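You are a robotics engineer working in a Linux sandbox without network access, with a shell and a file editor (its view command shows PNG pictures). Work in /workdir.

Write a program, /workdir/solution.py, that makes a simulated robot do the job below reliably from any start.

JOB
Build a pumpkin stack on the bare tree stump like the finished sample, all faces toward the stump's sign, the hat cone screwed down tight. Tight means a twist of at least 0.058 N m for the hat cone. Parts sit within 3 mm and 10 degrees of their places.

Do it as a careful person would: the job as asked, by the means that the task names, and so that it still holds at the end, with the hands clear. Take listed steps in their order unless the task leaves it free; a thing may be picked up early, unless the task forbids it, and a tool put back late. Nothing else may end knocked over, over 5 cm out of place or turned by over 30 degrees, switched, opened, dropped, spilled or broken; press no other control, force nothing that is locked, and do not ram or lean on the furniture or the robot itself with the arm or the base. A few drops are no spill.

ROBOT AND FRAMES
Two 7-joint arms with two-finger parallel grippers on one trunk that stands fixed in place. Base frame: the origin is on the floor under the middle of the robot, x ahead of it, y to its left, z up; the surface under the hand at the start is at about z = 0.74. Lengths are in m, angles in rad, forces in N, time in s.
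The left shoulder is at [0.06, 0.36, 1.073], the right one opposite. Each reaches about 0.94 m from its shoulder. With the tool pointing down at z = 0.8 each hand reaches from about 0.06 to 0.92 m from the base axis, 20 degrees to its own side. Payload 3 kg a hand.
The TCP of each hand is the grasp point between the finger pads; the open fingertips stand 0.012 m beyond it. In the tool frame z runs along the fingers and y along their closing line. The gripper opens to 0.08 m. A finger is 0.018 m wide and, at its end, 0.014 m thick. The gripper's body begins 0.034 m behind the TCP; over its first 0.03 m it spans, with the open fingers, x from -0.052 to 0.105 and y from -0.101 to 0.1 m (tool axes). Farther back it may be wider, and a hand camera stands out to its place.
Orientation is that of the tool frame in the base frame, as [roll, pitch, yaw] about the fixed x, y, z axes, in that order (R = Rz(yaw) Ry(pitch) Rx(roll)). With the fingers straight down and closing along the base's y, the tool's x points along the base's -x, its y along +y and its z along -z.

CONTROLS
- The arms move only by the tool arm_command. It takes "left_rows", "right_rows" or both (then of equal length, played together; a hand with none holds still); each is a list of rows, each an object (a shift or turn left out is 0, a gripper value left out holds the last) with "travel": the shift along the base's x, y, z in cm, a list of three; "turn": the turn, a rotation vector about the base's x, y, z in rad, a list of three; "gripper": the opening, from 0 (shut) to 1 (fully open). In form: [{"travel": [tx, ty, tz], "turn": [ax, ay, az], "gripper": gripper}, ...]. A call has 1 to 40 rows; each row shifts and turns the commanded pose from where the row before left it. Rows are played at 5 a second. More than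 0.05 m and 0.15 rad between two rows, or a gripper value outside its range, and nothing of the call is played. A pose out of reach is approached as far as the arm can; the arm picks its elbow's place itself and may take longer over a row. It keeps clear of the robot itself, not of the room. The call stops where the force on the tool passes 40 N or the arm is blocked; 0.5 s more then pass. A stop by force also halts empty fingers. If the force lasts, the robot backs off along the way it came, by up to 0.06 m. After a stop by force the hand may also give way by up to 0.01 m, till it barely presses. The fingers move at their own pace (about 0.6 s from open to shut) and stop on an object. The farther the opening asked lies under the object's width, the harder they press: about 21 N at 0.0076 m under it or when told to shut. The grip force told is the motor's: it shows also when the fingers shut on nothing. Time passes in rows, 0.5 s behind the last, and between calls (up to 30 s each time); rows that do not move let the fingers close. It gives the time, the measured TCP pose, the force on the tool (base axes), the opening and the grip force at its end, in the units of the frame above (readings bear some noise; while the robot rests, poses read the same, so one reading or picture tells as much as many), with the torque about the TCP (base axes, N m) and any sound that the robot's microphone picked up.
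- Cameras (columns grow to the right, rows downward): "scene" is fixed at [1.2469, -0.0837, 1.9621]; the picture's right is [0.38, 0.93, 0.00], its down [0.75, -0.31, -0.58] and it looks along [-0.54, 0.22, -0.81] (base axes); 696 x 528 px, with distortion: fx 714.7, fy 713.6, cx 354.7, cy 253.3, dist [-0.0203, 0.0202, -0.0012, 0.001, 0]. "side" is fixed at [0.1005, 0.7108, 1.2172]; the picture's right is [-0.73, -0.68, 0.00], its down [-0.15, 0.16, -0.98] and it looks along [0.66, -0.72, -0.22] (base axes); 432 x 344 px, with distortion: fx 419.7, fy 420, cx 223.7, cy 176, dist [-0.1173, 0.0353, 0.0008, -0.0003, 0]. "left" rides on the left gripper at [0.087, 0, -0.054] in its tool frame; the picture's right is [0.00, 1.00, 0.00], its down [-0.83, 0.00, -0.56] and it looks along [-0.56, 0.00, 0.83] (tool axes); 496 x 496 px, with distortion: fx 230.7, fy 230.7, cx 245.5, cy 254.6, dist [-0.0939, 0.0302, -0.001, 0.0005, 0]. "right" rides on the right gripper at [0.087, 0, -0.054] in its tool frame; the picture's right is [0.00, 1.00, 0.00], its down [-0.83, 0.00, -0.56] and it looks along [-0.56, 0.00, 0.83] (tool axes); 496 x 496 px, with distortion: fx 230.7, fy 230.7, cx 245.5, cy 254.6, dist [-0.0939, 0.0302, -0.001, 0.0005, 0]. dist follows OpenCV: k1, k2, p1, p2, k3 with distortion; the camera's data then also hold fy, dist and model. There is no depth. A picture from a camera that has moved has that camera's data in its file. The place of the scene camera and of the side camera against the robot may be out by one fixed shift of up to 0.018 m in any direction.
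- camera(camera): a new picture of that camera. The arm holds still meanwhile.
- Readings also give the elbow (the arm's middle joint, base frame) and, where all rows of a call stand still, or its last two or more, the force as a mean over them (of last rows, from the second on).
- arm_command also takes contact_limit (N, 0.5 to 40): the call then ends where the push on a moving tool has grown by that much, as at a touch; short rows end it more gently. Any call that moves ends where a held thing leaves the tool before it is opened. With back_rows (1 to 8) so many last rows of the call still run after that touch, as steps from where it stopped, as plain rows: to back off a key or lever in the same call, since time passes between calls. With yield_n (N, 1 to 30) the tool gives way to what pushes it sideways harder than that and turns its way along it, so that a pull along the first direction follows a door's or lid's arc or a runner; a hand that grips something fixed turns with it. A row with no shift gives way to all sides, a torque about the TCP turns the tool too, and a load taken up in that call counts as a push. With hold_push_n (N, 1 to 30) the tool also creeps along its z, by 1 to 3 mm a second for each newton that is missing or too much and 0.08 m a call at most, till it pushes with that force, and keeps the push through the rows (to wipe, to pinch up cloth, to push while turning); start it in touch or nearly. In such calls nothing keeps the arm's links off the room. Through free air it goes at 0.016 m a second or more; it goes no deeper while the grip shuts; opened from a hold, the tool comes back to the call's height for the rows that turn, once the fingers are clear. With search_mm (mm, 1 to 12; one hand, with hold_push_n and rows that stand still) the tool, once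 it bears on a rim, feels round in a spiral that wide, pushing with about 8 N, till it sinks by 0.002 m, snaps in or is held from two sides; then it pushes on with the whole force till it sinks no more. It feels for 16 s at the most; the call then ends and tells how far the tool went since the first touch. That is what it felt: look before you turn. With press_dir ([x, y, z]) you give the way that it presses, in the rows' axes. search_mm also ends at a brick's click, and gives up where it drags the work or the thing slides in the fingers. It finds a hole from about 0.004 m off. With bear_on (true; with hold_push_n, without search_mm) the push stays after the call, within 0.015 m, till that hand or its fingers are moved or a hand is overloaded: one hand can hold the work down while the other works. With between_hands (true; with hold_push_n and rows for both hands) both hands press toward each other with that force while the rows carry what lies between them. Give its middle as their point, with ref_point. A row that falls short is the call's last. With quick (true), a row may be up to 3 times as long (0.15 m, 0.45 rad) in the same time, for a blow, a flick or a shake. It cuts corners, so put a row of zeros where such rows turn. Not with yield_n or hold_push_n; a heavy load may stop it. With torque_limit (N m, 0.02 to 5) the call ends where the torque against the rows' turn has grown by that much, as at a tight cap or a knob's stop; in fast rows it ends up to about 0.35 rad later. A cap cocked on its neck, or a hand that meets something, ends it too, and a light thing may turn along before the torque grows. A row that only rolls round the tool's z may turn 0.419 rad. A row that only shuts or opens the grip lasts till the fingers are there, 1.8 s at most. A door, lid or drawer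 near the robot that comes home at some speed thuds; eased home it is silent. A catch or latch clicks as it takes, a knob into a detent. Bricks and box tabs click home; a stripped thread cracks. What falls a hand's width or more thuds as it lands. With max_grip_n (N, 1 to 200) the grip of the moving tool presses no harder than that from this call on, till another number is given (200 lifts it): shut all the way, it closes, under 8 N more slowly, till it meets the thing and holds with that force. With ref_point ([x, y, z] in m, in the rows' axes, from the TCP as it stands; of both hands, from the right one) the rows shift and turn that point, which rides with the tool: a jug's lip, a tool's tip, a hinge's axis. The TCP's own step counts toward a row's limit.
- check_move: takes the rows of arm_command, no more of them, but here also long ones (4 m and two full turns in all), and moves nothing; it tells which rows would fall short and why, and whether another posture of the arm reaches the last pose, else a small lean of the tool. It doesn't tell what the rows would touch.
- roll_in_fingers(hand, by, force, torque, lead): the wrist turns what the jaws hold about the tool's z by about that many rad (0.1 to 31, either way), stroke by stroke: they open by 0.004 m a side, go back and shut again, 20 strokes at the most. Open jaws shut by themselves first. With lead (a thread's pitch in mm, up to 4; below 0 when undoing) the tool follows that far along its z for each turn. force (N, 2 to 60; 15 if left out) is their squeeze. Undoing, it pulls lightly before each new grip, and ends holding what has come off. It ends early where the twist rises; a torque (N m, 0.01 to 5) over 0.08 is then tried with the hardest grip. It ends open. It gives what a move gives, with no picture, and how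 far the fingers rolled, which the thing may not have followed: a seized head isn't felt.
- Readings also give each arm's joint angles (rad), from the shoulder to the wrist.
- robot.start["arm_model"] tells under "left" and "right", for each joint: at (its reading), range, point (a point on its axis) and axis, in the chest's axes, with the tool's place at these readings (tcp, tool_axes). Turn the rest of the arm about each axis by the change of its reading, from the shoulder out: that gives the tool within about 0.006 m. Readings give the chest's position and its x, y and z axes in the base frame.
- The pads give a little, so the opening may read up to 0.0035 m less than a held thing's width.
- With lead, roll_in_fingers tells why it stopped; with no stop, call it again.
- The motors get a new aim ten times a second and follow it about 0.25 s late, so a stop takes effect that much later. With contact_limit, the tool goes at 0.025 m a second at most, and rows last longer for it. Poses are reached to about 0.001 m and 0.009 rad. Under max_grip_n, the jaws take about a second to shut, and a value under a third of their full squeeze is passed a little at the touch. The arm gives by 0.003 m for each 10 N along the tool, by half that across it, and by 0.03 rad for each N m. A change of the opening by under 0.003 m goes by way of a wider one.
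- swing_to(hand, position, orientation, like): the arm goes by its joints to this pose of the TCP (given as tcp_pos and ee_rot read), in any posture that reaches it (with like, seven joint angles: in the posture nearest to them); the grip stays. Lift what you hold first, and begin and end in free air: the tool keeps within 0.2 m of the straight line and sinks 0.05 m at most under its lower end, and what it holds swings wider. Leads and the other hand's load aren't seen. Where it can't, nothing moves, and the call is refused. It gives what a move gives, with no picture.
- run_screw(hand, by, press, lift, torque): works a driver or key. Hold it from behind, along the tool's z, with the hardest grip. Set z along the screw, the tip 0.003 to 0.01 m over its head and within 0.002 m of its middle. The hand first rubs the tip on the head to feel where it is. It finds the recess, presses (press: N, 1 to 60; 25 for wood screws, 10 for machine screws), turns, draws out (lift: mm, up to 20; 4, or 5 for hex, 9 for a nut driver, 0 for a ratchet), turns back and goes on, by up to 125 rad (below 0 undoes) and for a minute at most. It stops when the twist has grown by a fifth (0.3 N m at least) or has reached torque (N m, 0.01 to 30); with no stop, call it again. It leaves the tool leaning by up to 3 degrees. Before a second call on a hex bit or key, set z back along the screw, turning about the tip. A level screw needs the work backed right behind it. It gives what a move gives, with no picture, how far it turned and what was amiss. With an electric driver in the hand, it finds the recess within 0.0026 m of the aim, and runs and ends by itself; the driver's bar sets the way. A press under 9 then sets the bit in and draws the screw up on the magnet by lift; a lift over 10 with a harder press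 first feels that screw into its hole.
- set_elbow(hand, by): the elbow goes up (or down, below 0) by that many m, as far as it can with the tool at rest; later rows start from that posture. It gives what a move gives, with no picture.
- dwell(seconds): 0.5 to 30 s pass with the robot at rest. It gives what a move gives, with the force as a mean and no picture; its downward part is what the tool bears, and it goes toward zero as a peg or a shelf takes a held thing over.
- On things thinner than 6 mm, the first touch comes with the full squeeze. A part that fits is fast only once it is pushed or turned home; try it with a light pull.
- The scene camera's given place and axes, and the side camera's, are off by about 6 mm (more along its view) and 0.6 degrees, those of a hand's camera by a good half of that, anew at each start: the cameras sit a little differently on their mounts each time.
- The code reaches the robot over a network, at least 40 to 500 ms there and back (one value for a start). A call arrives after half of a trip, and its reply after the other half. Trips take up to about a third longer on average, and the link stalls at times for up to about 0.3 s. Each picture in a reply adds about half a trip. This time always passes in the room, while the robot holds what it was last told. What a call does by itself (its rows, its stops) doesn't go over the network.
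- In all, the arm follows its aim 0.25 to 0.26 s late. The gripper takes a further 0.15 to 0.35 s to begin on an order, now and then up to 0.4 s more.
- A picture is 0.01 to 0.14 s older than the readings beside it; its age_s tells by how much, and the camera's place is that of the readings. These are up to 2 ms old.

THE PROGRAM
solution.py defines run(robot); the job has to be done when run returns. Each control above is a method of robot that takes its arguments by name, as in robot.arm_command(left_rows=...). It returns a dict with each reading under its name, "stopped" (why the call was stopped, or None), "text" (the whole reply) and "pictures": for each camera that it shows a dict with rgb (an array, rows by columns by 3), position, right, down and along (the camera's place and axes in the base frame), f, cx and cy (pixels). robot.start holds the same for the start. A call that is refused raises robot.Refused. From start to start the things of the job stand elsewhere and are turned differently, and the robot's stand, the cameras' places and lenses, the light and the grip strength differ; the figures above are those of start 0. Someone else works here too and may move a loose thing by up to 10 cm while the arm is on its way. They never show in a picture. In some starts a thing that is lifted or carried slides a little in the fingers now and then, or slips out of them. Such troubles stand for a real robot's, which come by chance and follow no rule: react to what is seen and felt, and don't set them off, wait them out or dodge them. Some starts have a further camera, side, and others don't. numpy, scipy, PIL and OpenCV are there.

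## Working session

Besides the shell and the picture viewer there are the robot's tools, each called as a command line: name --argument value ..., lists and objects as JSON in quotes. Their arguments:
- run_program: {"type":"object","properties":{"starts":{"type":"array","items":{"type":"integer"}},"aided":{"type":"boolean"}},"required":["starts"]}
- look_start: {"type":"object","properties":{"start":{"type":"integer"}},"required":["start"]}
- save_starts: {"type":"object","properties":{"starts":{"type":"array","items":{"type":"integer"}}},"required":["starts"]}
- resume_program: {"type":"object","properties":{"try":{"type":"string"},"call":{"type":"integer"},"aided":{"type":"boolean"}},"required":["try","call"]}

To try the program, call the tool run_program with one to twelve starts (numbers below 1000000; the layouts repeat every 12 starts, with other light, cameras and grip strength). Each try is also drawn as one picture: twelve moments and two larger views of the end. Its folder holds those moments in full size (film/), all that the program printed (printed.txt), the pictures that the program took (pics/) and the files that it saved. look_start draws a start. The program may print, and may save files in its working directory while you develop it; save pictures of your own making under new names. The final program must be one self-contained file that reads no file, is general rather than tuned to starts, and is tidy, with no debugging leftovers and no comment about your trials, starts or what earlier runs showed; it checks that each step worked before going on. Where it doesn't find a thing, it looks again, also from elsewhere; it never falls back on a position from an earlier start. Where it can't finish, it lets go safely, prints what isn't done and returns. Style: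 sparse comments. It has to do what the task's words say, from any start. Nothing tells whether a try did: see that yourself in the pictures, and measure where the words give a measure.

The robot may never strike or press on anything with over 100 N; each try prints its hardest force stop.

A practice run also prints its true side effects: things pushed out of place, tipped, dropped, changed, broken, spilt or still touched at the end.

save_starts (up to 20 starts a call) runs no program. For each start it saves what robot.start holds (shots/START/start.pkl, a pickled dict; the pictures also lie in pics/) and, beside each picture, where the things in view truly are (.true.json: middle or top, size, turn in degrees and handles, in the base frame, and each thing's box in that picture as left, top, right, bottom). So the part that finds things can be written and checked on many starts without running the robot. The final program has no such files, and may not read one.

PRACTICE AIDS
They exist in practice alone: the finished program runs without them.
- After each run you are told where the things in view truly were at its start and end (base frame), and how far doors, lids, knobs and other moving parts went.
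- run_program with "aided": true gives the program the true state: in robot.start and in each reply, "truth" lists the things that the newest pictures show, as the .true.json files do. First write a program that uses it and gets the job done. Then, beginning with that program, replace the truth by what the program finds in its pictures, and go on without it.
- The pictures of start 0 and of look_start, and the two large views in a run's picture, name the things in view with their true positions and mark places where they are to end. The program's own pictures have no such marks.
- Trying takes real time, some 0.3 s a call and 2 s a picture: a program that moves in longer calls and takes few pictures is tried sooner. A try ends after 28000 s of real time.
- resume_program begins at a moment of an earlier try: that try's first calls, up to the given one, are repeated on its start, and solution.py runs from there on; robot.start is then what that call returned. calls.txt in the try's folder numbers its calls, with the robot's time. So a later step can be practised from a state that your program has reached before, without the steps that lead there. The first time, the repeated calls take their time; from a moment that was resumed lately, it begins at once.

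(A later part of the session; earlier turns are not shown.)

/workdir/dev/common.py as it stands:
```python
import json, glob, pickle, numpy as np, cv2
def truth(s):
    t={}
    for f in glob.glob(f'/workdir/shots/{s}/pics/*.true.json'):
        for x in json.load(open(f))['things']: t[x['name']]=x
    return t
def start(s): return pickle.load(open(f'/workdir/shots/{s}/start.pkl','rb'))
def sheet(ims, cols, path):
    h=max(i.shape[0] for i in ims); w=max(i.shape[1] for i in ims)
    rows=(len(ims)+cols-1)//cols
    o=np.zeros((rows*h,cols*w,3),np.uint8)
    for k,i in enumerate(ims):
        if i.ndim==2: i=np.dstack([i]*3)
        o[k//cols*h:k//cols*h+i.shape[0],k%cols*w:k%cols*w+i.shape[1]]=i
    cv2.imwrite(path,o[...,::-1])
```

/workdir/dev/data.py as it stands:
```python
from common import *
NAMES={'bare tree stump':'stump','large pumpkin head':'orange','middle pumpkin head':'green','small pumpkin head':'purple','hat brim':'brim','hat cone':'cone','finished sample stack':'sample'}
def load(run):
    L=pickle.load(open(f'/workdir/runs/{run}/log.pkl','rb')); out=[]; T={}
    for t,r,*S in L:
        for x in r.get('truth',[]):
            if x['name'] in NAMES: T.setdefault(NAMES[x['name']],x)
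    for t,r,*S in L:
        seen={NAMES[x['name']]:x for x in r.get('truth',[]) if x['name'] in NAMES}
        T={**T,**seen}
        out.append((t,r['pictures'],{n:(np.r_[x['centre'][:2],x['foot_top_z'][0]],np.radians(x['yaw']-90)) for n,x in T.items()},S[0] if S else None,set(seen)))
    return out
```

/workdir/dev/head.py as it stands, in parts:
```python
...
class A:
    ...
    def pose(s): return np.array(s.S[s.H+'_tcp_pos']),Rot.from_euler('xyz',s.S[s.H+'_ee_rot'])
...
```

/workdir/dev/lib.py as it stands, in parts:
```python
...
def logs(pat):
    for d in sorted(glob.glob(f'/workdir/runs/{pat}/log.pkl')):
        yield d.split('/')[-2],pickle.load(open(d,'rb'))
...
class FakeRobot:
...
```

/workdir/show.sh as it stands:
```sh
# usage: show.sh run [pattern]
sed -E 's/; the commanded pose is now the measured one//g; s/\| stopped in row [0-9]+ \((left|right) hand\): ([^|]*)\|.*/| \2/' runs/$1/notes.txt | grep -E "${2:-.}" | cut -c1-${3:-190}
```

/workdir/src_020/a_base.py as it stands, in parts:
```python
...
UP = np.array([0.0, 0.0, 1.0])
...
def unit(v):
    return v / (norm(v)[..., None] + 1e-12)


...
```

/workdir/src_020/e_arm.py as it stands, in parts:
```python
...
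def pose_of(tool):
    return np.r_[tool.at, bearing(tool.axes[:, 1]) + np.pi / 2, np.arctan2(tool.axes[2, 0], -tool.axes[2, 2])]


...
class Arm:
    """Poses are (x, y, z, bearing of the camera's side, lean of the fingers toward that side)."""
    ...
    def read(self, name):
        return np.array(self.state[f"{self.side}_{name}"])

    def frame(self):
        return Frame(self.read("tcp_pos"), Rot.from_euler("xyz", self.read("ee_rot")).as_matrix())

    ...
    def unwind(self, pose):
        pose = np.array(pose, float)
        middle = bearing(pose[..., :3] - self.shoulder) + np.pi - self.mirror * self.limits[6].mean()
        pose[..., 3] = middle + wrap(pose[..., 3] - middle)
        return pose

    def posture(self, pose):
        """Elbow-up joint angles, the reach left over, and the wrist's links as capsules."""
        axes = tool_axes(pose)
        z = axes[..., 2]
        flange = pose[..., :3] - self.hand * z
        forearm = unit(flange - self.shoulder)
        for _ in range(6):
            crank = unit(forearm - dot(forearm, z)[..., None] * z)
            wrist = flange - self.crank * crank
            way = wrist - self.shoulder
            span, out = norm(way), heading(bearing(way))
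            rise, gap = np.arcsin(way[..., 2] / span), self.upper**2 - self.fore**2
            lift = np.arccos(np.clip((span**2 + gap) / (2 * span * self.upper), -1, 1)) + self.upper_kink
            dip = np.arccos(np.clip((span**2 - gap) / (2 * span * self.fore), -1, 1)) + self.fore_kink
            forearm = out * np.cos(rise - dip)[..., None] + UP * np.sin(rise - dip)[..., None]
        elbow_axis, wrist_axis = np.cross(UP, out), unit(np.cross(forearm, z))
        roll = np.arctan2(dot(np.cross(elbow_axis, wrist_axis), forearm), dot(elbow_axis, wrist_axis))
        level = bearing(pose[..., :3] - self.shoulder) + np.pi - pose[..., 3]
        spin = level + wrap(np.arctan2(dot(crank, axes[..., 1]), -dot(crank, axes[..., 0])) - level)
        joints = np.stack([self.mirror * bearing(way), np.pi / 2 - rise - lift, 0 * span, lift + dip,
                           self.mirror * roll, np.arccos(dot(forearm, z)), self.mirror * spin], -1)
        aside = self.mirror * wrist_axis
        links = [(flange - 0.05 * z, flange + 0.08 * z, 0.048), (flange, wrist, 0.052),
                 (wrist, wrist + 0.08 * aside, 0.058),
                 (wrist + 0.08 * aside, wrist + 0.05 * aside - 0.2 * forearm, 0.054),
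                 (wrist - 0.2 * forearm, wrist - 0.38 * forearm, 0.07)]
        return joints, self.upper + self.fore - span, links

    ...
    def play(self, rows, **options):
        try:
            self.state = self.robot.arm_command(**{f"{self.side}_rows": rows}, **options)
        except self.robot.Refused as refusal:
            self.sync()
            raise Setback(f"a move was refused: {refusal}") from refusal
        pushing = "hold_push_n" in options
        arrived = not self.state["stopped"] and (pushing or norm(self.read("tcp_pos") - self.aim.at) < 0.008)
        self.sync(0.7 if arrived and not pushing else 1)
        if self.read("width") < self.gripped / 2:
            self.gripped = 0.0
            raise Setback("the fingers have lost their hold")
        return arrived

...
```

View /workdir/dev/o.png

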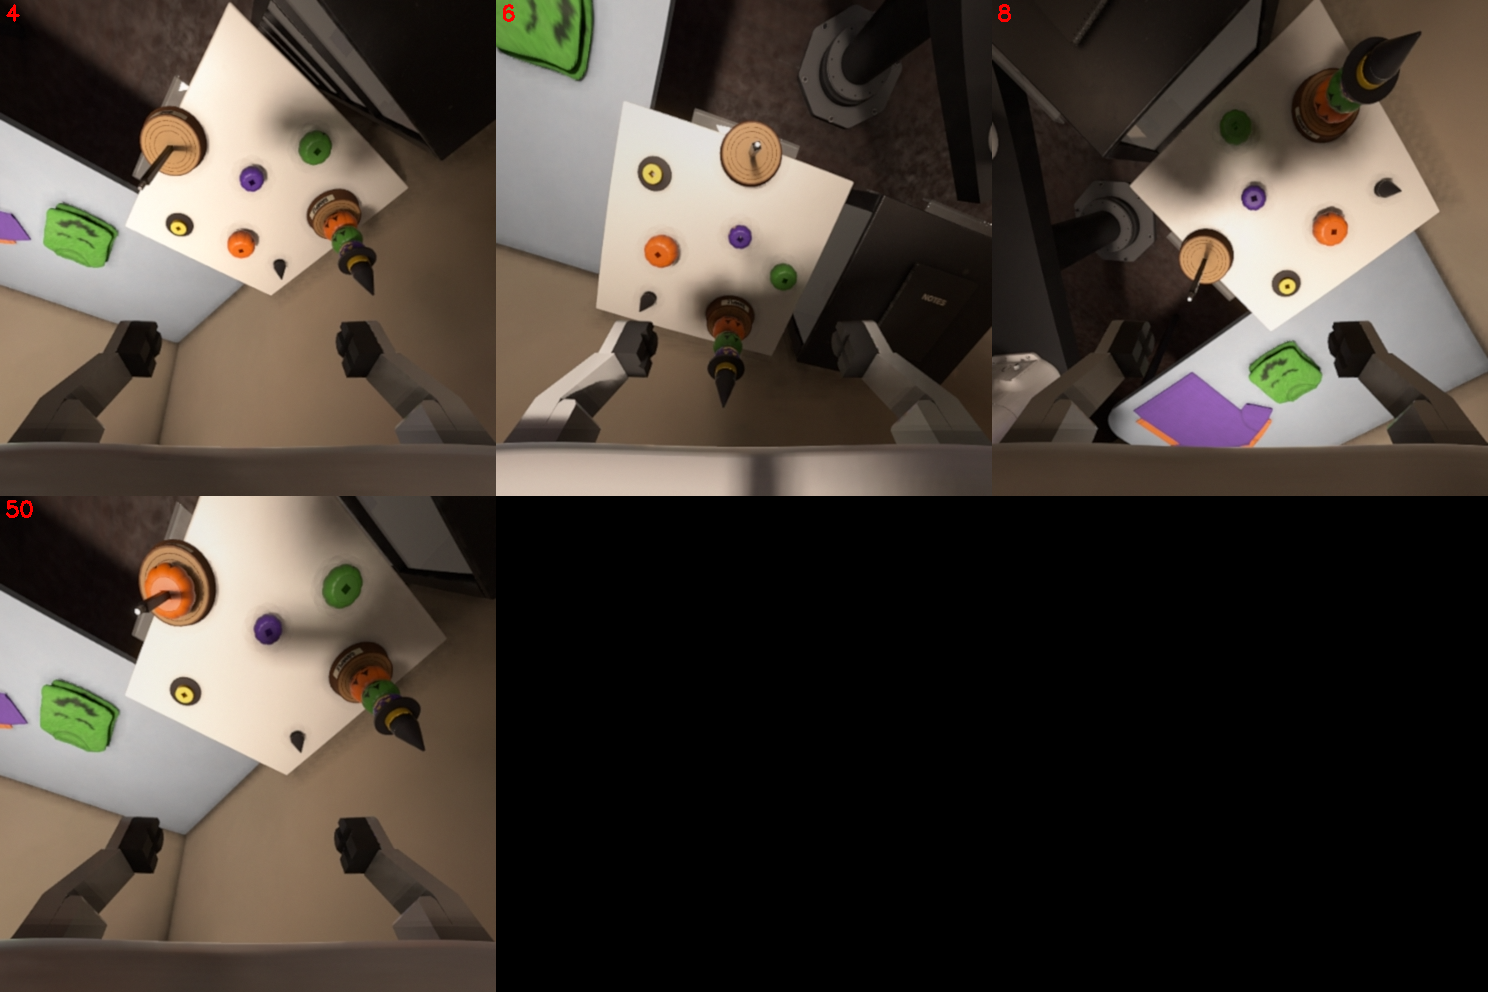

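```bash
cd /workdir/dev; cat > t24.py <<'E'
from lib import *
import sys
for name,L in logs(sys.argv[1]):
    side=[e for e in L if 'frames' in e][0]['kw']['camera']
    arm=Arm(FakeRobot(side),side); worst=0; out=[]
    for e in L:
        if e['k']!='arm_command' or side+'_rows' not in e['kw']: continue
        arm.state=e['r']; pose=arm.unwind(pose_of(arm.frame())); j=arm.read('joint angles'); m=arm.posture(pose)[0]
        out.append((e['n'],pose.round(2),j.round(2),(j-m).round(2),e['r']['stopped'],e['r']['text'].split('clock')[0][:150].replace('\n',' ')))
    if len(sys.argv)>2:
        for o in out:
            if int(sys.argv[2])<=o[0]<=int(sys.argv[3]): print(*o)
    else: print(name,len(out),'max |j-model|',np.abs([o[3] for o in out[3:]]).max(0),'last',out[-1][3])
E
python t24.py '020*'; cd ..; bash show.sh 020_start54 SETBACK | head -12; bash show.sh 020_start48 | head -12
```

```text
020_start48 217 max |j-model| [0.58 0.08 0.68 0.02 0.35 0.04 0.22] last [-0.44 -0.    0.43 -0.    0.02  0.   -0.01]
020_start49 181 max |j-model| [0.48 0.11 0.77 0.03 0.66 0.07 0.22] last [-0.08  0.    0.08 -0.    0.01 -0.   -0.  ]
020_start50 189 max |j-model| [0.76 0.1  0.77 0.02 0.35 0.07 0.3 ] last [ 0.17 -0.01 -0.13 -0.   -0.09  0.    0.08]
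020_start51 257 max |j-model| [2.44 1.74 2.58 0.07 1.18 0.39 0.86] last [ 1.94  1.29 -2.3  -0.05  0.66  0.23 -0.55]
020_start52 178 max |j-model| [0.75 0.17 0.82 0.03 0.68 0.12 0.31] last [-0.4  -0.01  0.38  0.    0.06  0.   -0.04]
020_start53 180 max |j-model| [0.79 0.1  0.8  0.01 0.28 0.03 0.24] last [ 0.19 -0.01 -0.15 -0.   -0.1   0.01  0.09]
020_start54 253 max |j-model| [2.66 1.65 1.99 0.11 1.27 0.7  0.81] last [ 2.13 -1.2  -1.34 -0.08 -1.1   0.42  0.54]
020_start55 284 max |j-model| [1.21 0.53 1.48 0.05 0.78 0.23 0.48] last [ 0.02  0.   -0.02 -0.   -0.01  0.    0.  ]
020_start56 247 max |j-model| [0.29 0.04 0.45 0.04 0.35 0.04 0.13] last [ 0.04 -0.   -0.04 -0.   -0.   -0.    0.  ]
020_start57 219 max |j-model| [0.83 0.24 1.05 0.03 0.62 0.1  0.32] last [-0.23 -0.    0.21 -0.    0.04  0.   -0.03]
020_start58 184 max |j-model| [2.16 0.86 1.75 0.05 0.71 0.23 0.54] last [ 0.18 -0.01 -0.14  0.   -0.07  0.    0.06]
020_start59 190 max |j-model| [1.08 0.25 1.21 0.04 0.69 0.17 0.5 ] last [-0.35 -0.02  0.26 -0.01  0.18  0.02 -0.16]
[52 127s] SETBACK the green pumpkin is nowhere to be seen
[76 191s] SETBACK the green pumpkin is nowhere to be seen
[100 253s] SETBACK the green pumpkin is nowhere to be seen
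[123 311s] SETBACK the green pumpkin is nowhere to be seen
[147 376s] SETBACK the green pumpkin is nowhere to be seen
[171 440s] SETBACK the green pumpkin is nowhere to be seen
[195 503s] SETBACK the green pumpkin is nowhere to be seen
[219 566s] SETBACK the green pumpkin is nowhere to be seen
[243 627s] SETBACK the green pumpkin is nowhere to be seen
[267 689s] SETBACK the green pumpkin is nowhere to be seen
[290 746s] SETBACK the green pumpkin is nowhere to be seen
[314 811s] SETBACK the green pumpkin is nowhere to be seen
[0 0s] survey
[8 17s]      find_sample True
[8 17s]     cal [-0.2  2.9  0.2 -1.   3.7 -2.3] [0.7677 0.273  0.8797]
[8 17s] place orange pumpkin
[8 17s]      stump err [ 0.7  1.5 -0.3] yaw 0.2 tilt 0/0 True  v3
[8 17s]      orange err [ 1.5  1.2 -0.3] yaw -90.3 tilt 0/0 False  v3
[10 28s]   look [ 0.78  0.17  1.13  4.41 -0.1 ] 
[11 32s]   call {'contact_limit': 5} z 1.0501 F [0.1, 0.0, -0.1] M 0.03 | the force on the tool changed by as much as was asked; the commanded pose now lies on the row's line, as far along a
[11 32s] SETBACK the hand met something on its way down
[11 32s] recover orange pumpkin
[14 38s]   look [0.7  0.28 1.21 2.92 0.25] s
[14 38s]      stump err [ 0.4  1.5 -0.3] yaw 0.8 tilt 0/0 True  v1
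```

```bash
cd /workdir/dev; cat > t25.py <<'E'
from lib import *
import sys
def swivel(arm):
    pose=arm.unwind(pose_of(arm.frame())); wrist=arm.posture(pose)[2][1][1]
    way=unit(wrist-arm.shoulder); el=arm.read('elbow')-arm.shoulder
    side=unit(np.cross(UP,way)); up=np.cross(way,side)
    return np.degrees(np.arctan2(el@side,el@up)), el@side
for name,L in logs(sys.argv[1]):
    side=[e for e in L if 'frames' in e][0]['kw']['camera']
    arm=Arm(FakeRobot(side),side); worst=0; out=[]
    for e in L:
        if e['k']!='arm_command' or side+'_rows' not in e['kw']: continue
        arm.state=e['r']; out.append((e['n'],*swivel(arm),arm.unwind(pose_of(arm.frame())).round(2),arm.read('joint angles').round(2),arm.read('elbow').round(2),str(e['r']['stopped'])[:30]))
    if len(sys.argv)>2:
        for o in out:
            if int(sys.argv[2])<=o[0]<=int(sys.argv[3]): print(o[0],round(o[1]),*o[3:])
    else: print(name,side,' '.join(str(round(o[1])) for o in out[::8]),'| max',round(max(abs(o[1]) for o in out)),'at',max(out,key=lambda o:abs(o[1]))[0])
E
python t25.py '020*'; python t25.py '013*'
```

```text
020_start48 left 1 14 16 -5 19 18 4 7 16 5 3 1 3 0 1 2 15 8 1 0 -1 -1 15 -1 -1 12 12 -1 | max 21 at 42
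020_start49 left 3 2 6 6 27 5 5 14 3 0 6 5 3 1 1 -5 -4 16 17 -4 -3 13 13 | max 41 at 42
020_start50 right -8 16 -3 8 21 1 6 -3 10 6 8 10 19 -4 12 -10 8 -11 -13 6 6 -14 2 3 | max 22 at 14
020_start51 right -2 -10 29 26 -10 3 -7 1 -6 -1 4 -2 1 -8 -1 -17 -37 56 -13 29 36 32 12 17 32 -15 21 28 30 9 16 68 47 | max 68 at 419
020_start52 left 2 3 4 0 37 6 5 20 7 -10 16 8 11 1 1 5 4 12 11 2 2 8 -3 | max 40 at 51
020_start53 right -4 3 -1 0 -9 -5 -2 3 -3 -1 4 -5 -4 -2 -5 -9 -8 -2 -6 -7 0 -1 -1 | max 18 at 47
020_start54 left -1 15 2 4 18 -1 1 3 -1 0 1 5 0 -12 -10 6 -6 -2 -11 5 -42 -45 -11 -25 3 78 78 76 68 68 78 67 | max 87 at 378
020_start55 left 1 -6 9 14 32 7 25 26 7 34 2 0 0 -2 -1 -4 -12 -27 -33 -20 -20 -2 -26 -8 -7 -42 -12 -17 -48 -27 -14 -1 -9 -5 2 2 | max 48 at 294
020_start56 left 1 0 8 8 3 4 -7 -1 -7 -7 -3 24 2 10 11 -13 -13 -14 -11 18 18 17 -12 -10 -12 -12 -11 -14 -6 -3 -1 | max 25 at 121
020_start57 left 2 0 3 5 4 6 6 10 19 8 6 10 7 30 13 7 7 36 21 8 34 7 5 25 23 2 17 6 | max 39 at 180
020_start58 right -4 2 -4 1 0 1 0 2 4 -6 10 15 -6 19 -16 -45 -5 -32 -24 -4 -17 -14 -3 | max 45 at 159
020_start59 right -2 2 12 0 2 -4 1 -1 -2 0 1 0 1 24 1 -1 0 1 0 0 0 0 0 0 | max 37 at 136
013_start36 left 2 20 18 6 9 5 9 | max 21 at 10
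013_start37 left 4 3 2 1 19 1 9 0 0 8 5 6 6 11 9 3 2 1 14 -1 -1 14 -3 -2 11 12 | max 22 at 42
013_start38 right 0 -3 1 1 1 1 | max 9 at 68
013_start39 right -2 -5 1 -6 3 -1 3 1 0 0 -2 0 -2 0 -12 -3 -3 -5 -5 -2 -4 -3 -17 | max 17 at 210
013_start40 left 0 3 4 -1 38 6 7 17 5 -7 13 2 2 -1 2 1 1 8 10 2 1 9 1 8 8 | max 42 at 45
013_start41 right -5 -4 1 1 -6 0 0 0 -7 -3 3 -4 -3 -4 -8 -11 -2 -1 -7 -6 -1 -6 -1 -9 | max 17 at 36
013_start42 left 1 20 21 7 -5 3 2 2 2 3 5 23 8 6 15 1 4 17 4 3 3 9 2 8 9 | max 28 at 116
013_start43 left 0 2 11 30 31 7 27 26 15 6 5 6 8 9 2 0 15 -1 0 0 8 1 1 8 7 | max 31 at 52
013_start44 left 1 2 2 -2 2 0 -1 -3 -5 -4 2 -5 5 18 -12 -12 -15 20 18 18 -10 -11 -10 -12 -12 -11 21 -8 -6 -3 | max 21 at 240
013_start45 left 0 -1 -1 0 -3 -1 -2 7 0 0 0 14 12 -3 1 24 15 15 5 3 23 21 1 -1 11 11 | max 27 at 156
013_start46 right -4 1 0 0 1 1 5 1 1 0 1 0 0 0 -1 0 1 0 0 0 0 0 -1 8 11 6 -10 9 6 -18 9 5 13 9 1 -2 5 -3 2 0 | max 20 at 214
013_start47 right -2 39 23 4 0 -1 -2 3 1 0 0 -1 0 0 5 3 2 0 -2 6 -4 -5 -6 2 2 | max 39 at 17
```

```bash
cd /workdir/dev; python t25.py 020_start54 340 400; python t25.py 020_start52 42 60; python t25.py 020_start51 405 425;  python - <<'E'
from lib import *
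for name,L in logs('020_start54'):
    for e in L[375:400]:
        if e['k']=='arm_command' and 'played' not in e['r']['text'][:0]: print(e['n'],e['r']['text'].split('clock')[0][:400])
E
```

```text
340 29 [0.51 0.01 1.13 4.26 0.03] [ 2.38 -0.42 -1.54  1.87 -0.4   1.3   2.07] [0.21 0.39 1.36] None
341 18 [0.51 0.01 1.09 4.25 0.03] [ 2.44 -0.28 -1.7   1.96 -0.27  1.15  1.96] [0.19 0.36 1.37] None
343 64 [0.59 0.29 1.13 1.59 0.03] [ 1.89 -0.96 -1.27  1.91 -0.92  1.64 -0.78] [0.21 0.57 1.27] None
344 64 [0.59 0.3  1.08 1.58 0.03] [ 1.88 -1.   -1.33  2.   -0.98  1.55 -0.76] [0.21 0.58 1.26] None
346 78 [0.7  0.24 1.21 2.85 0.25] [ 2.86 -0.96 -1.66  0.69 -1.03  2.22  0.21] [0.34 0.36 1.25] None
348 75 [0.7  0.24 1.21 2.67 0.25] [ 2.86 -0.96 -1.67  0.71 -1.07  2.22  0.03] [0.34 0.35 1.25] None
349 76 [0.7  0.24 1.21 2.67 0.25] [ 2.86 -0.96 -1.67  0.71 -1.07  2.22  0.03] [0.34 0.35 1.25] None
350 78 [0.7  0.24 1.21 2.85 0.25] [ 2.86 -0.96 -1.67  0.69 -1.03  2.22  0.21] [0.34 0.36 1.25] None
352 77 [0.71 0.24 1.21 3.55 0.25] [ 2.79 -0.98 -1.65  0.72 -0.9   2.12  0.94] [0.34 0.38 1.25] None
354 69 [ 0.5   0.18  1.13  3.14 -0.21] [ 1.94 -1.15 -1.06  2.24 -1.12  1.58  1.18] [0.22 0.59 1.24] None
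355 69 [ 0.51  0.18  1.11  3.14 -0.22] [ 1.93 -1.15 -1.1   2.28 -1.15  1.54  1.18] [0.23 0.59 1.24] None
357 65 [0.63 0.08 1.13 3.7  0.  ] [ 2.56 -0.95 -1.51  1.53 -0.95  1.65  1.54] [0.32 0.43 1.26] None
358 64 [ 0.63  0.08  1.08  3.7  -0.  ] [ 2.52 -0.98 -1.55  1.63 -0.98  1.55  1.57] [0.32 0.44 1.25] None
360 83 [0.6  0.29 1.13 2.17 0.  ] [ 2.03 -1.24 -1.18  1.86 -1.13  1.83 -0.1 ] [0.26 0.58 1.2 ] None
362 83 [0.61 0.29 1.05 2.16 0.01] [ 2.   -1.32 -1.3   1.98 -1.23  1.73 -0.08] [0.26 0.6  1.17] None
364 76 [0.7  0.24 1.21 2.85 0.25] [ 2.86 -0.98 -1.63  0.68 -1.07  2.23  0.22] [0.34 0.35 1.25] None
366 78 [0.7  0.24 1.21 2.61 0.25] [ 2.87 -0.97 -1.64  0.7  -1.12  2.23 -0.03] [0.34 0.35 1.25] None
367 78 [0.7  0.24 1.21 2.61 0.25] [ 2.87 -0.97 -1.64  0.7  -1.12  2.23 -0.03] [0.34 0.35 1.25] None
368 76 [0.7  0.24 1.21 2.85 0.24] [ 2.84 -0.97 -1.63  0.71 -1.06  2.22  0.22] [0.34 0.36 1.25] None
370 79 [0.71 0.24 1.21 3.55 0.25] [ 2.8  -1.   -1.62  0.69 -0.93  2.14  0.93] [0.34 0.37 1.24] None
372 79 [ 0.51  0.19  1.13  2.72 -0.01] [ 2.08 -1.24 -1.1   2.08 -1.04  1.78  0.73] [0.26 0.58 1.21] None
373 79 [ 0.51  0.19  1.12  2.72 -0.01] [ 2.07 -1.24 -1.12  2.1  -1.06  1.76  0.73] [0.26 0.58 1.21] None
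375 67 [ 0.65  0.09  1.13  3.73 -0.03] [ 2.56 -0.98 -1.5   1.5  -1.01  1.66  1.55] [0.32 0.43 1.25] None
376 68 [ 0.65  0.09  1.07  3.73 -0.03] [ 2.53 -1.04 -1.55  1.61 -1.07  1.57  1.6 ] [0.33 0.45 1.23] None
378 87 [ 0.63  0.28  1.13  1.73 -0.02] [ 2.12 -1.29 -1.18  1.78 -1.19  1.86 -0.54] [0.28 0.57 1.19] None
379 87 [ 0.62  0.28  1.09  1.73 -0.02] [ 2.09 -1.34 -1.22  1.85 -1.23  1.82 -0.52] [0.28 0.58 1.18] None
381 76 [0.7  0.24 1.21 2.85 0.25] [ 2.85 -0.98 -1.62  0.7  -1.08  2.23  0.22] [0.34 0.35 1.25] None
383 78 [0.7  0.24 1.21 2.67 0.24] [ 2.85 -0.98 -1.62  0.72 -1.11  2.22  0.04] [0.34 0.36 1.25] None
384 76 [0.7  0.24 1.21 2.67 0.24] [ 2.85 -0.98 -1.62  0.72 -1.11  2.22  0.04] [0.34 0.36 1.25] None
385 78 [0.7  0.24 1.21 2.85 0.25] [ 2.85 -0.98 -1.62  0.7  -1.08  2.22  0.22] [0.34 0.36 1.25] None
387 83 [0.71 0.24 1.21 3.55 0.25] [ 2.81 -1.   -1.61  0.68 -0.94  2.14  0.93] [0.34 0.37 1.24] None
389 68 [ 0.51  0.17  1.13  3.27 -0.03] [ 2.01 -1.06 -1.13  2.1  -0.94  1.64  1.25] [0.24 0.56 1.26] None
390 68 [ 0.51  0.17  1.11  3.27 -0.03] [ 2.01 -1.09 -1.15  2.14 -0.97  1.61  1.26] [0.24 0.57 1.25] None
392 43 [ 0.53  0.    1.13  4.07 -0.01] [ 2.52 -0.65 -1.54  1.77 -0.66  1.43  2.02] [0.26 0.4  1.33] None
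393 35 [ 0.53  0.    1.09  4.07 -0.01] [ 2.54 -0.55 -1.66  1.85 -0.58  1.29  1.97] [0.25 0.39 1.34] None
395 74 [ 0.66  0.29  1.13  2.16 -0.26] [ 1.96 -1.12 -1.33  1.82 -1.    1.42 -0.25] [0.24 0.58 1.23] None
396 75 [ 0.66  0.29  1.11  2.17 -0.26] [ 1.96 -1.14 -1.35  1.86 -1.03  1.4  -0.24] [0.24 0.59 1.22] None
398 71 [0.7  0.24 1.21 2.85 0.25] [ 2.85 -0.94 -1.71  0.71 -0.99  2.2   0.22] [0.34 0.36 1.25] None
400 80 [0.7  0.24 1.21 2.67 0.25] [ 2.86 -0.99 -1.6   0.71 -1.13  2.23  0.04] [0.34 0.35 1.24] None
43 11 [ 0.72 -0.05  1.01  4.33  0.11] [ 0.4   0.84  0.24  0.99 -0.08  1.31  1.77] [0.32 0.23 1.22] None
44 37 [0.73 0.03 1.13 0.07 0.02] [ 0.1   0.81  0.73  0.85 -0.51  1.6  -2.44] [0.32 0.28 1.25] None
45 39 [ 0.73  0.04  1.13 -0.69  0.  ] [ 0.09  0.86  0.8   0.8  -0.58  1.65 -3.22] [0.33 0.28 1.24] None
47 39 [ 0.73  0.04  0.95 -0.69 -0.01] [-0.07  0.91  0.8   1.23 -0.64  1.25 -3.11] [0.35 0.32 1.22] None
48 37 [ 0.73  0.04  0.95 -0.7   0.  ] [-0.07  0.91  0.79  1.25 -0.64  1.23 -3.11] [0.35 0.32 1.22] None
50 39 [ 0.73  0.04  0.93 -0.7   0.  ] [-0.07  0.93  0.78  1.26 -0.65  1.2  -3.1 ] [0.35 0.32 1.21] None
51 40 [ 0.73  0.04  0.91 -0.7   0.  ] [-0.07  0.96  0.77  1.28 -0.66  1.16 -3.09] [0.36 0.32 1.2 ] None
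52 37 [ 0.73  0.04  0.9  -0.7  -0.01] [-0.06  0.97  0.76  1.26 -0.67  1.17 -3.1 ] [0.35 0.32 1.21] None
53 37 [ 0.73  0.04  0.9  -0.7   0.  ] [-0.06  0.97  0.76  1.28 -0.67  1.15 -3.09] [0.35 0.32 1.2 ] None
54 37 [ 0.73  0.04  0.9  -0.7   0.  ] [-0.06  0.97  0.76  1.28 -0.67  1.15 -3.09] [0.35 0.32 1.2 ] None
55 8 [0.65 0.15 1.13 2.31 0.  ] [-0.1   0.24  0.5   1.64 -0.12  1.3  -0.41] [0.21 0.34 1.36] None
56 5 [0.64 0.16 1.13 2.69 0.  ] [-0.09  0.18  0.46  1.71 -0.08  1.28 -0.06] [0.19 0.34 1.37] None
57 6 [0.64 0.16 1.08 2.69 0.  ] [-0.09  0.21  0.46  1.8  -0.1   1.16 -0.05] [0.2  0.34 1.37] None
59 6 [ 0.64  0.16  1.07  2.68 -0.  ] [-0.09  0.21  0.46  1.82 -0.1   1.13 -0.06] [0.2  0.34 1.36] None
60 7 [0.64 0.16 1.07 2.69 0.  ] [-0.08  0.22  0.45  1.82 -0.1   1.13 -0.05] [0.2  0.34 1.37] None
405 16 [ 0.59 -0.35  1.21  5.75  0.25] [ 2.36  0.31 -2.4   2.02  0.1   1.14 -2.68] [ 0.07 -0.29  1.39] None
407 16 [ 0.59 -0.35  1.21  5.75  0.25] [ 2.36  0.31 -2.4   2.02  0.1   1.14 -2.68] [ 0.07 -0.29  1.39] None
408 -13 [ 0.59 -0.35  1.21  3.26  0.25] [ 2.11 -0.2  -1.97  1.56 -0.18  1.76  0.03] [ 0.17 -0.4   1.38] None
410 -9 [ 0.59 -0.35  1.21  2.56  0.25] [ 2.03 -0.13 -1.99  1.61  0.03  1.68  0.63] [ 0.16 -0.39  1.38] None
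412 34 [ 0.42 -0.42  1.13  2.73 -0.22] [ 2.29  0.92 -2.55  2.63  0.51  1.15 -0.18] [-0.04 -0.17  1.32] None
414 32 [ 0.42 -0.42  1.06  2.72 -0.22] [ 2.3   0.88 -2.46  2.76  0.59  0.97 -0.18] [-0.04 -0.17  1.32] None
416 8 [ 0.54 -0.54  1.13  4.28 -0.34] [ 1.9   0.19 -2.43  2.09  0.48  1.28 -1.84] [ 0.11 -0.34  1.4 ] None
417 8 [ 0.54 -0.54  1.11  4.28 -0.34] [ 1.9   0.18 -2.41  2.13  0.49  1.23 -1.85] [ 0.11 -0.35  1.4 ] None
419 68 [ 0.51 -0.2   1.13  2.63 -0.23] [ 2.04  1.11 -2.04  2.24  0.88  1.39  0.19] [ 0.01 -0.09  1.25] None
420 67 [ 0.51 -0.2   1.08  2.62 -0.22] [ 2.05  1.12 -1.96  2.31  0.95  1.31  0.19] [ 0.   -0.09  1.24] None
422 36 [ 0.59 -0.35  1.21  3.26  0.24] [ 1.26  0.49 -1.57  1.55  0.39  1.81 -0.42] [ 0.18 -0.25  1.35] None
424 19 [ 0.59 -0.35  1.21  4.46  0.25] [ 1.75  0.26 -1.8   1.76  0.01  1.5  -1.38] [ 0.12 -0.28  1.38] None
376 
378 
379 
381 
383 
384 
385 
387 
389 
390 
392 
393 
395 
396 
398 
400 
```

```bash
cd /workdir/dev; cat moves.py | head -40; for r in 008 011 012 013 020; do grep -l "lost their hold" ../runs/${r}_*/notes.txt; done | while read f; do echo $f; grep -B2 "lost their hold" $f | grep -v "^--" | sed -E 's/; the commanded pose.*//' | cut -c1-150 | grep -v SETBACK; done
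```

```text
from lib import *
import sys
for pat in sys.argv[1:]:
  for name,L in logs(pat):
    last={}; hand=set(); sides=None
    for e in L:
        if e['k']!='camera': 
            if e['r'].get('stopped') and 'left the tool' in e['r']['stopped']: print(name,e['n'],'SLIP',[e['r'][s+'_tcp_pos'] for s in('left','right') if s+'_rows' in e['kw']])
            continue
        T=etruth(e); hand|=set(e.get('held',[]))
        for k,x in T.items():
            c=np.array(x['centre'])
            if k in last and norm(c-last[k][0])>0.015 and c[2]<0.965 and (k=='stump' or c[2]<0.92) and k not in e.get('held',[]):
                m=[round(float(s[3]-s[:3]@c),3) for s in e['sides']] if e.get('sides') is not None else None
                print(name,e['n'],k,'held before' if k in hand else '',last[k][0],c,round(norm(c-last[k][0]),3),'turn',x['yaw']-last[k][1],'tilt',x['tilt'],'edge',m and min(m))
            last[k]=c,x['yaw']
../runs/012_start24/notes.txt
[128 330s]      stump err [0.8 0.2 0.2] yaw -0.4 tilt 0/0 True v3
[129 333s]   call {} z 1.0606 F [-0.9, 0.8, 0.4] M -0.03 | stopped in row 12 (left hand): the held thing left the tool
../runs/012_start25/notes.txt
[18 43s]      stump err [-0.2  0.5  0.2] yaw 1.3 tilt 0/0 True v5
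[19 45s]   call {} z 1.0344 F [0.3, 0.0, 0.3] M -0.03 | stopped in row 10 (left hand): the held thing left the tool
../runs/012_start32/notes.txt
[18 43s]      stump err [-0.7 -0.   0.5] yaw 1.3 tilt 0/0 True v5
[19 45s]   call {} z 1.0371 F [0.2, 0.5, -0.3] M 0.03 | stopped in row 10 (left hand): the held thing left the tool
[614 932s]      twist 0.038 120
[616 934s]   call {} z 1.0378 F [-0.7, 1.7, 1.1] M 0.03 | stopped in row 1 (left hand): the held thing left the tool
../runs/012_start33/notes.txt
[116 287s]      settle True [0.5 0.2 0.  0.  0. ]
[117 288s] set_down stump [0.7184 0.2871 0.881 ]
../runs/012_start35/notes.txt
[125 331s]      stump err [ 0.2 -0.2  1.5] yaw -0.1 tilt 0/0 True v4
[126 333s]   call {} z 1.0353 F [-0.5, 0.5, 0.3] M -0.02 | stopped in row 10 (right hand): the held thing left the tool
../runs/013_start38/notes.txt
[22 56s]      stump err [-0.4  0.1  0.8] yaw 0.5 tilt 0/0 True v7
[23 61s]   call {} z 1.1297 F [-0.6, 0.5, 0.1] M 0.0 | stopped in row 23 (right hand): the held thing left the tool
../runs/013_start45/notes.txt
[26 68s]      stump err [-0.3 -0.4  0.5] yaw -0.6 tilt 0/0 True v9
[27 71s]   call {} z 1.0124 F [-0.4, 1.1, 0.0] M 0.01 | stopped in row 9 (left hand): the held thing left the tool
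../runs/020_start48/notes.txt
[27 68s]      stump err [0.4 0.9 0.7] yaw 1.2 tilt 0/0 True  v3
[28 70s]   call {} z 0.9917 F [-1.1, 1.2, 1.2] M 0.02 | stopped in row 7 (left hand): the held thing left the tool
../runs/020_start51/notes.txt
[18 45s]      stump err [-0.1 -0.1  0. ] yaw 0.3 tilt 0/0 True  v5
[19 50s]   call {} z 1.1292 F [-0.2, -0.6, 0.2] M 0.03 | stopped in row 25 (right hand): the held thing left the tool
[122 355s] roll_upright orange pumpkin
[123 364s]   call {} z 1.13 F [0.6, -0.4, -0.5] M 0.0 | stopped in row 36 (right hand): the held thing left the tool
../runs/020_start55/notes.txt
[84 245s]      stump err [ 0.1 -0.3  1.1] yaw -0.3 tilt 0/0 True  v6
[85 248s]   call {} z 1.0402 F [-0.3, -0.1, 0.9] M 0.0 | stopped in row 11 (left hand): the held thing left the tool
[154 483s] roll_upright purple pumpkin
[155 489s]   call {} z 1.1306 F [0.8, -0.1, -0.4] M -0.01 | stopped in row 21 (left hand): the held thing left the tool
[192 606s]      stump err [ 0.  -0.4  0.4] yaw -0.3 tilt 0/0 True  v31
[193 612s]   call {} z 1.13 F [0.3, 0.3, -0.6] M 0.0 | stopped in row 21 (left hand): the held thing left the tool
../runs/020_start57/notes.txt
[42 112s]      stump err [-0.4 -0.8  0.3] yaw -0.1 tilt 0/0 True  v14
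[43 114s]   call {} z 0.9958 F [-0.3, -0.1, 0.4] M 0.01 | stopped in row 8 (left hand): the held thing left the tool
```

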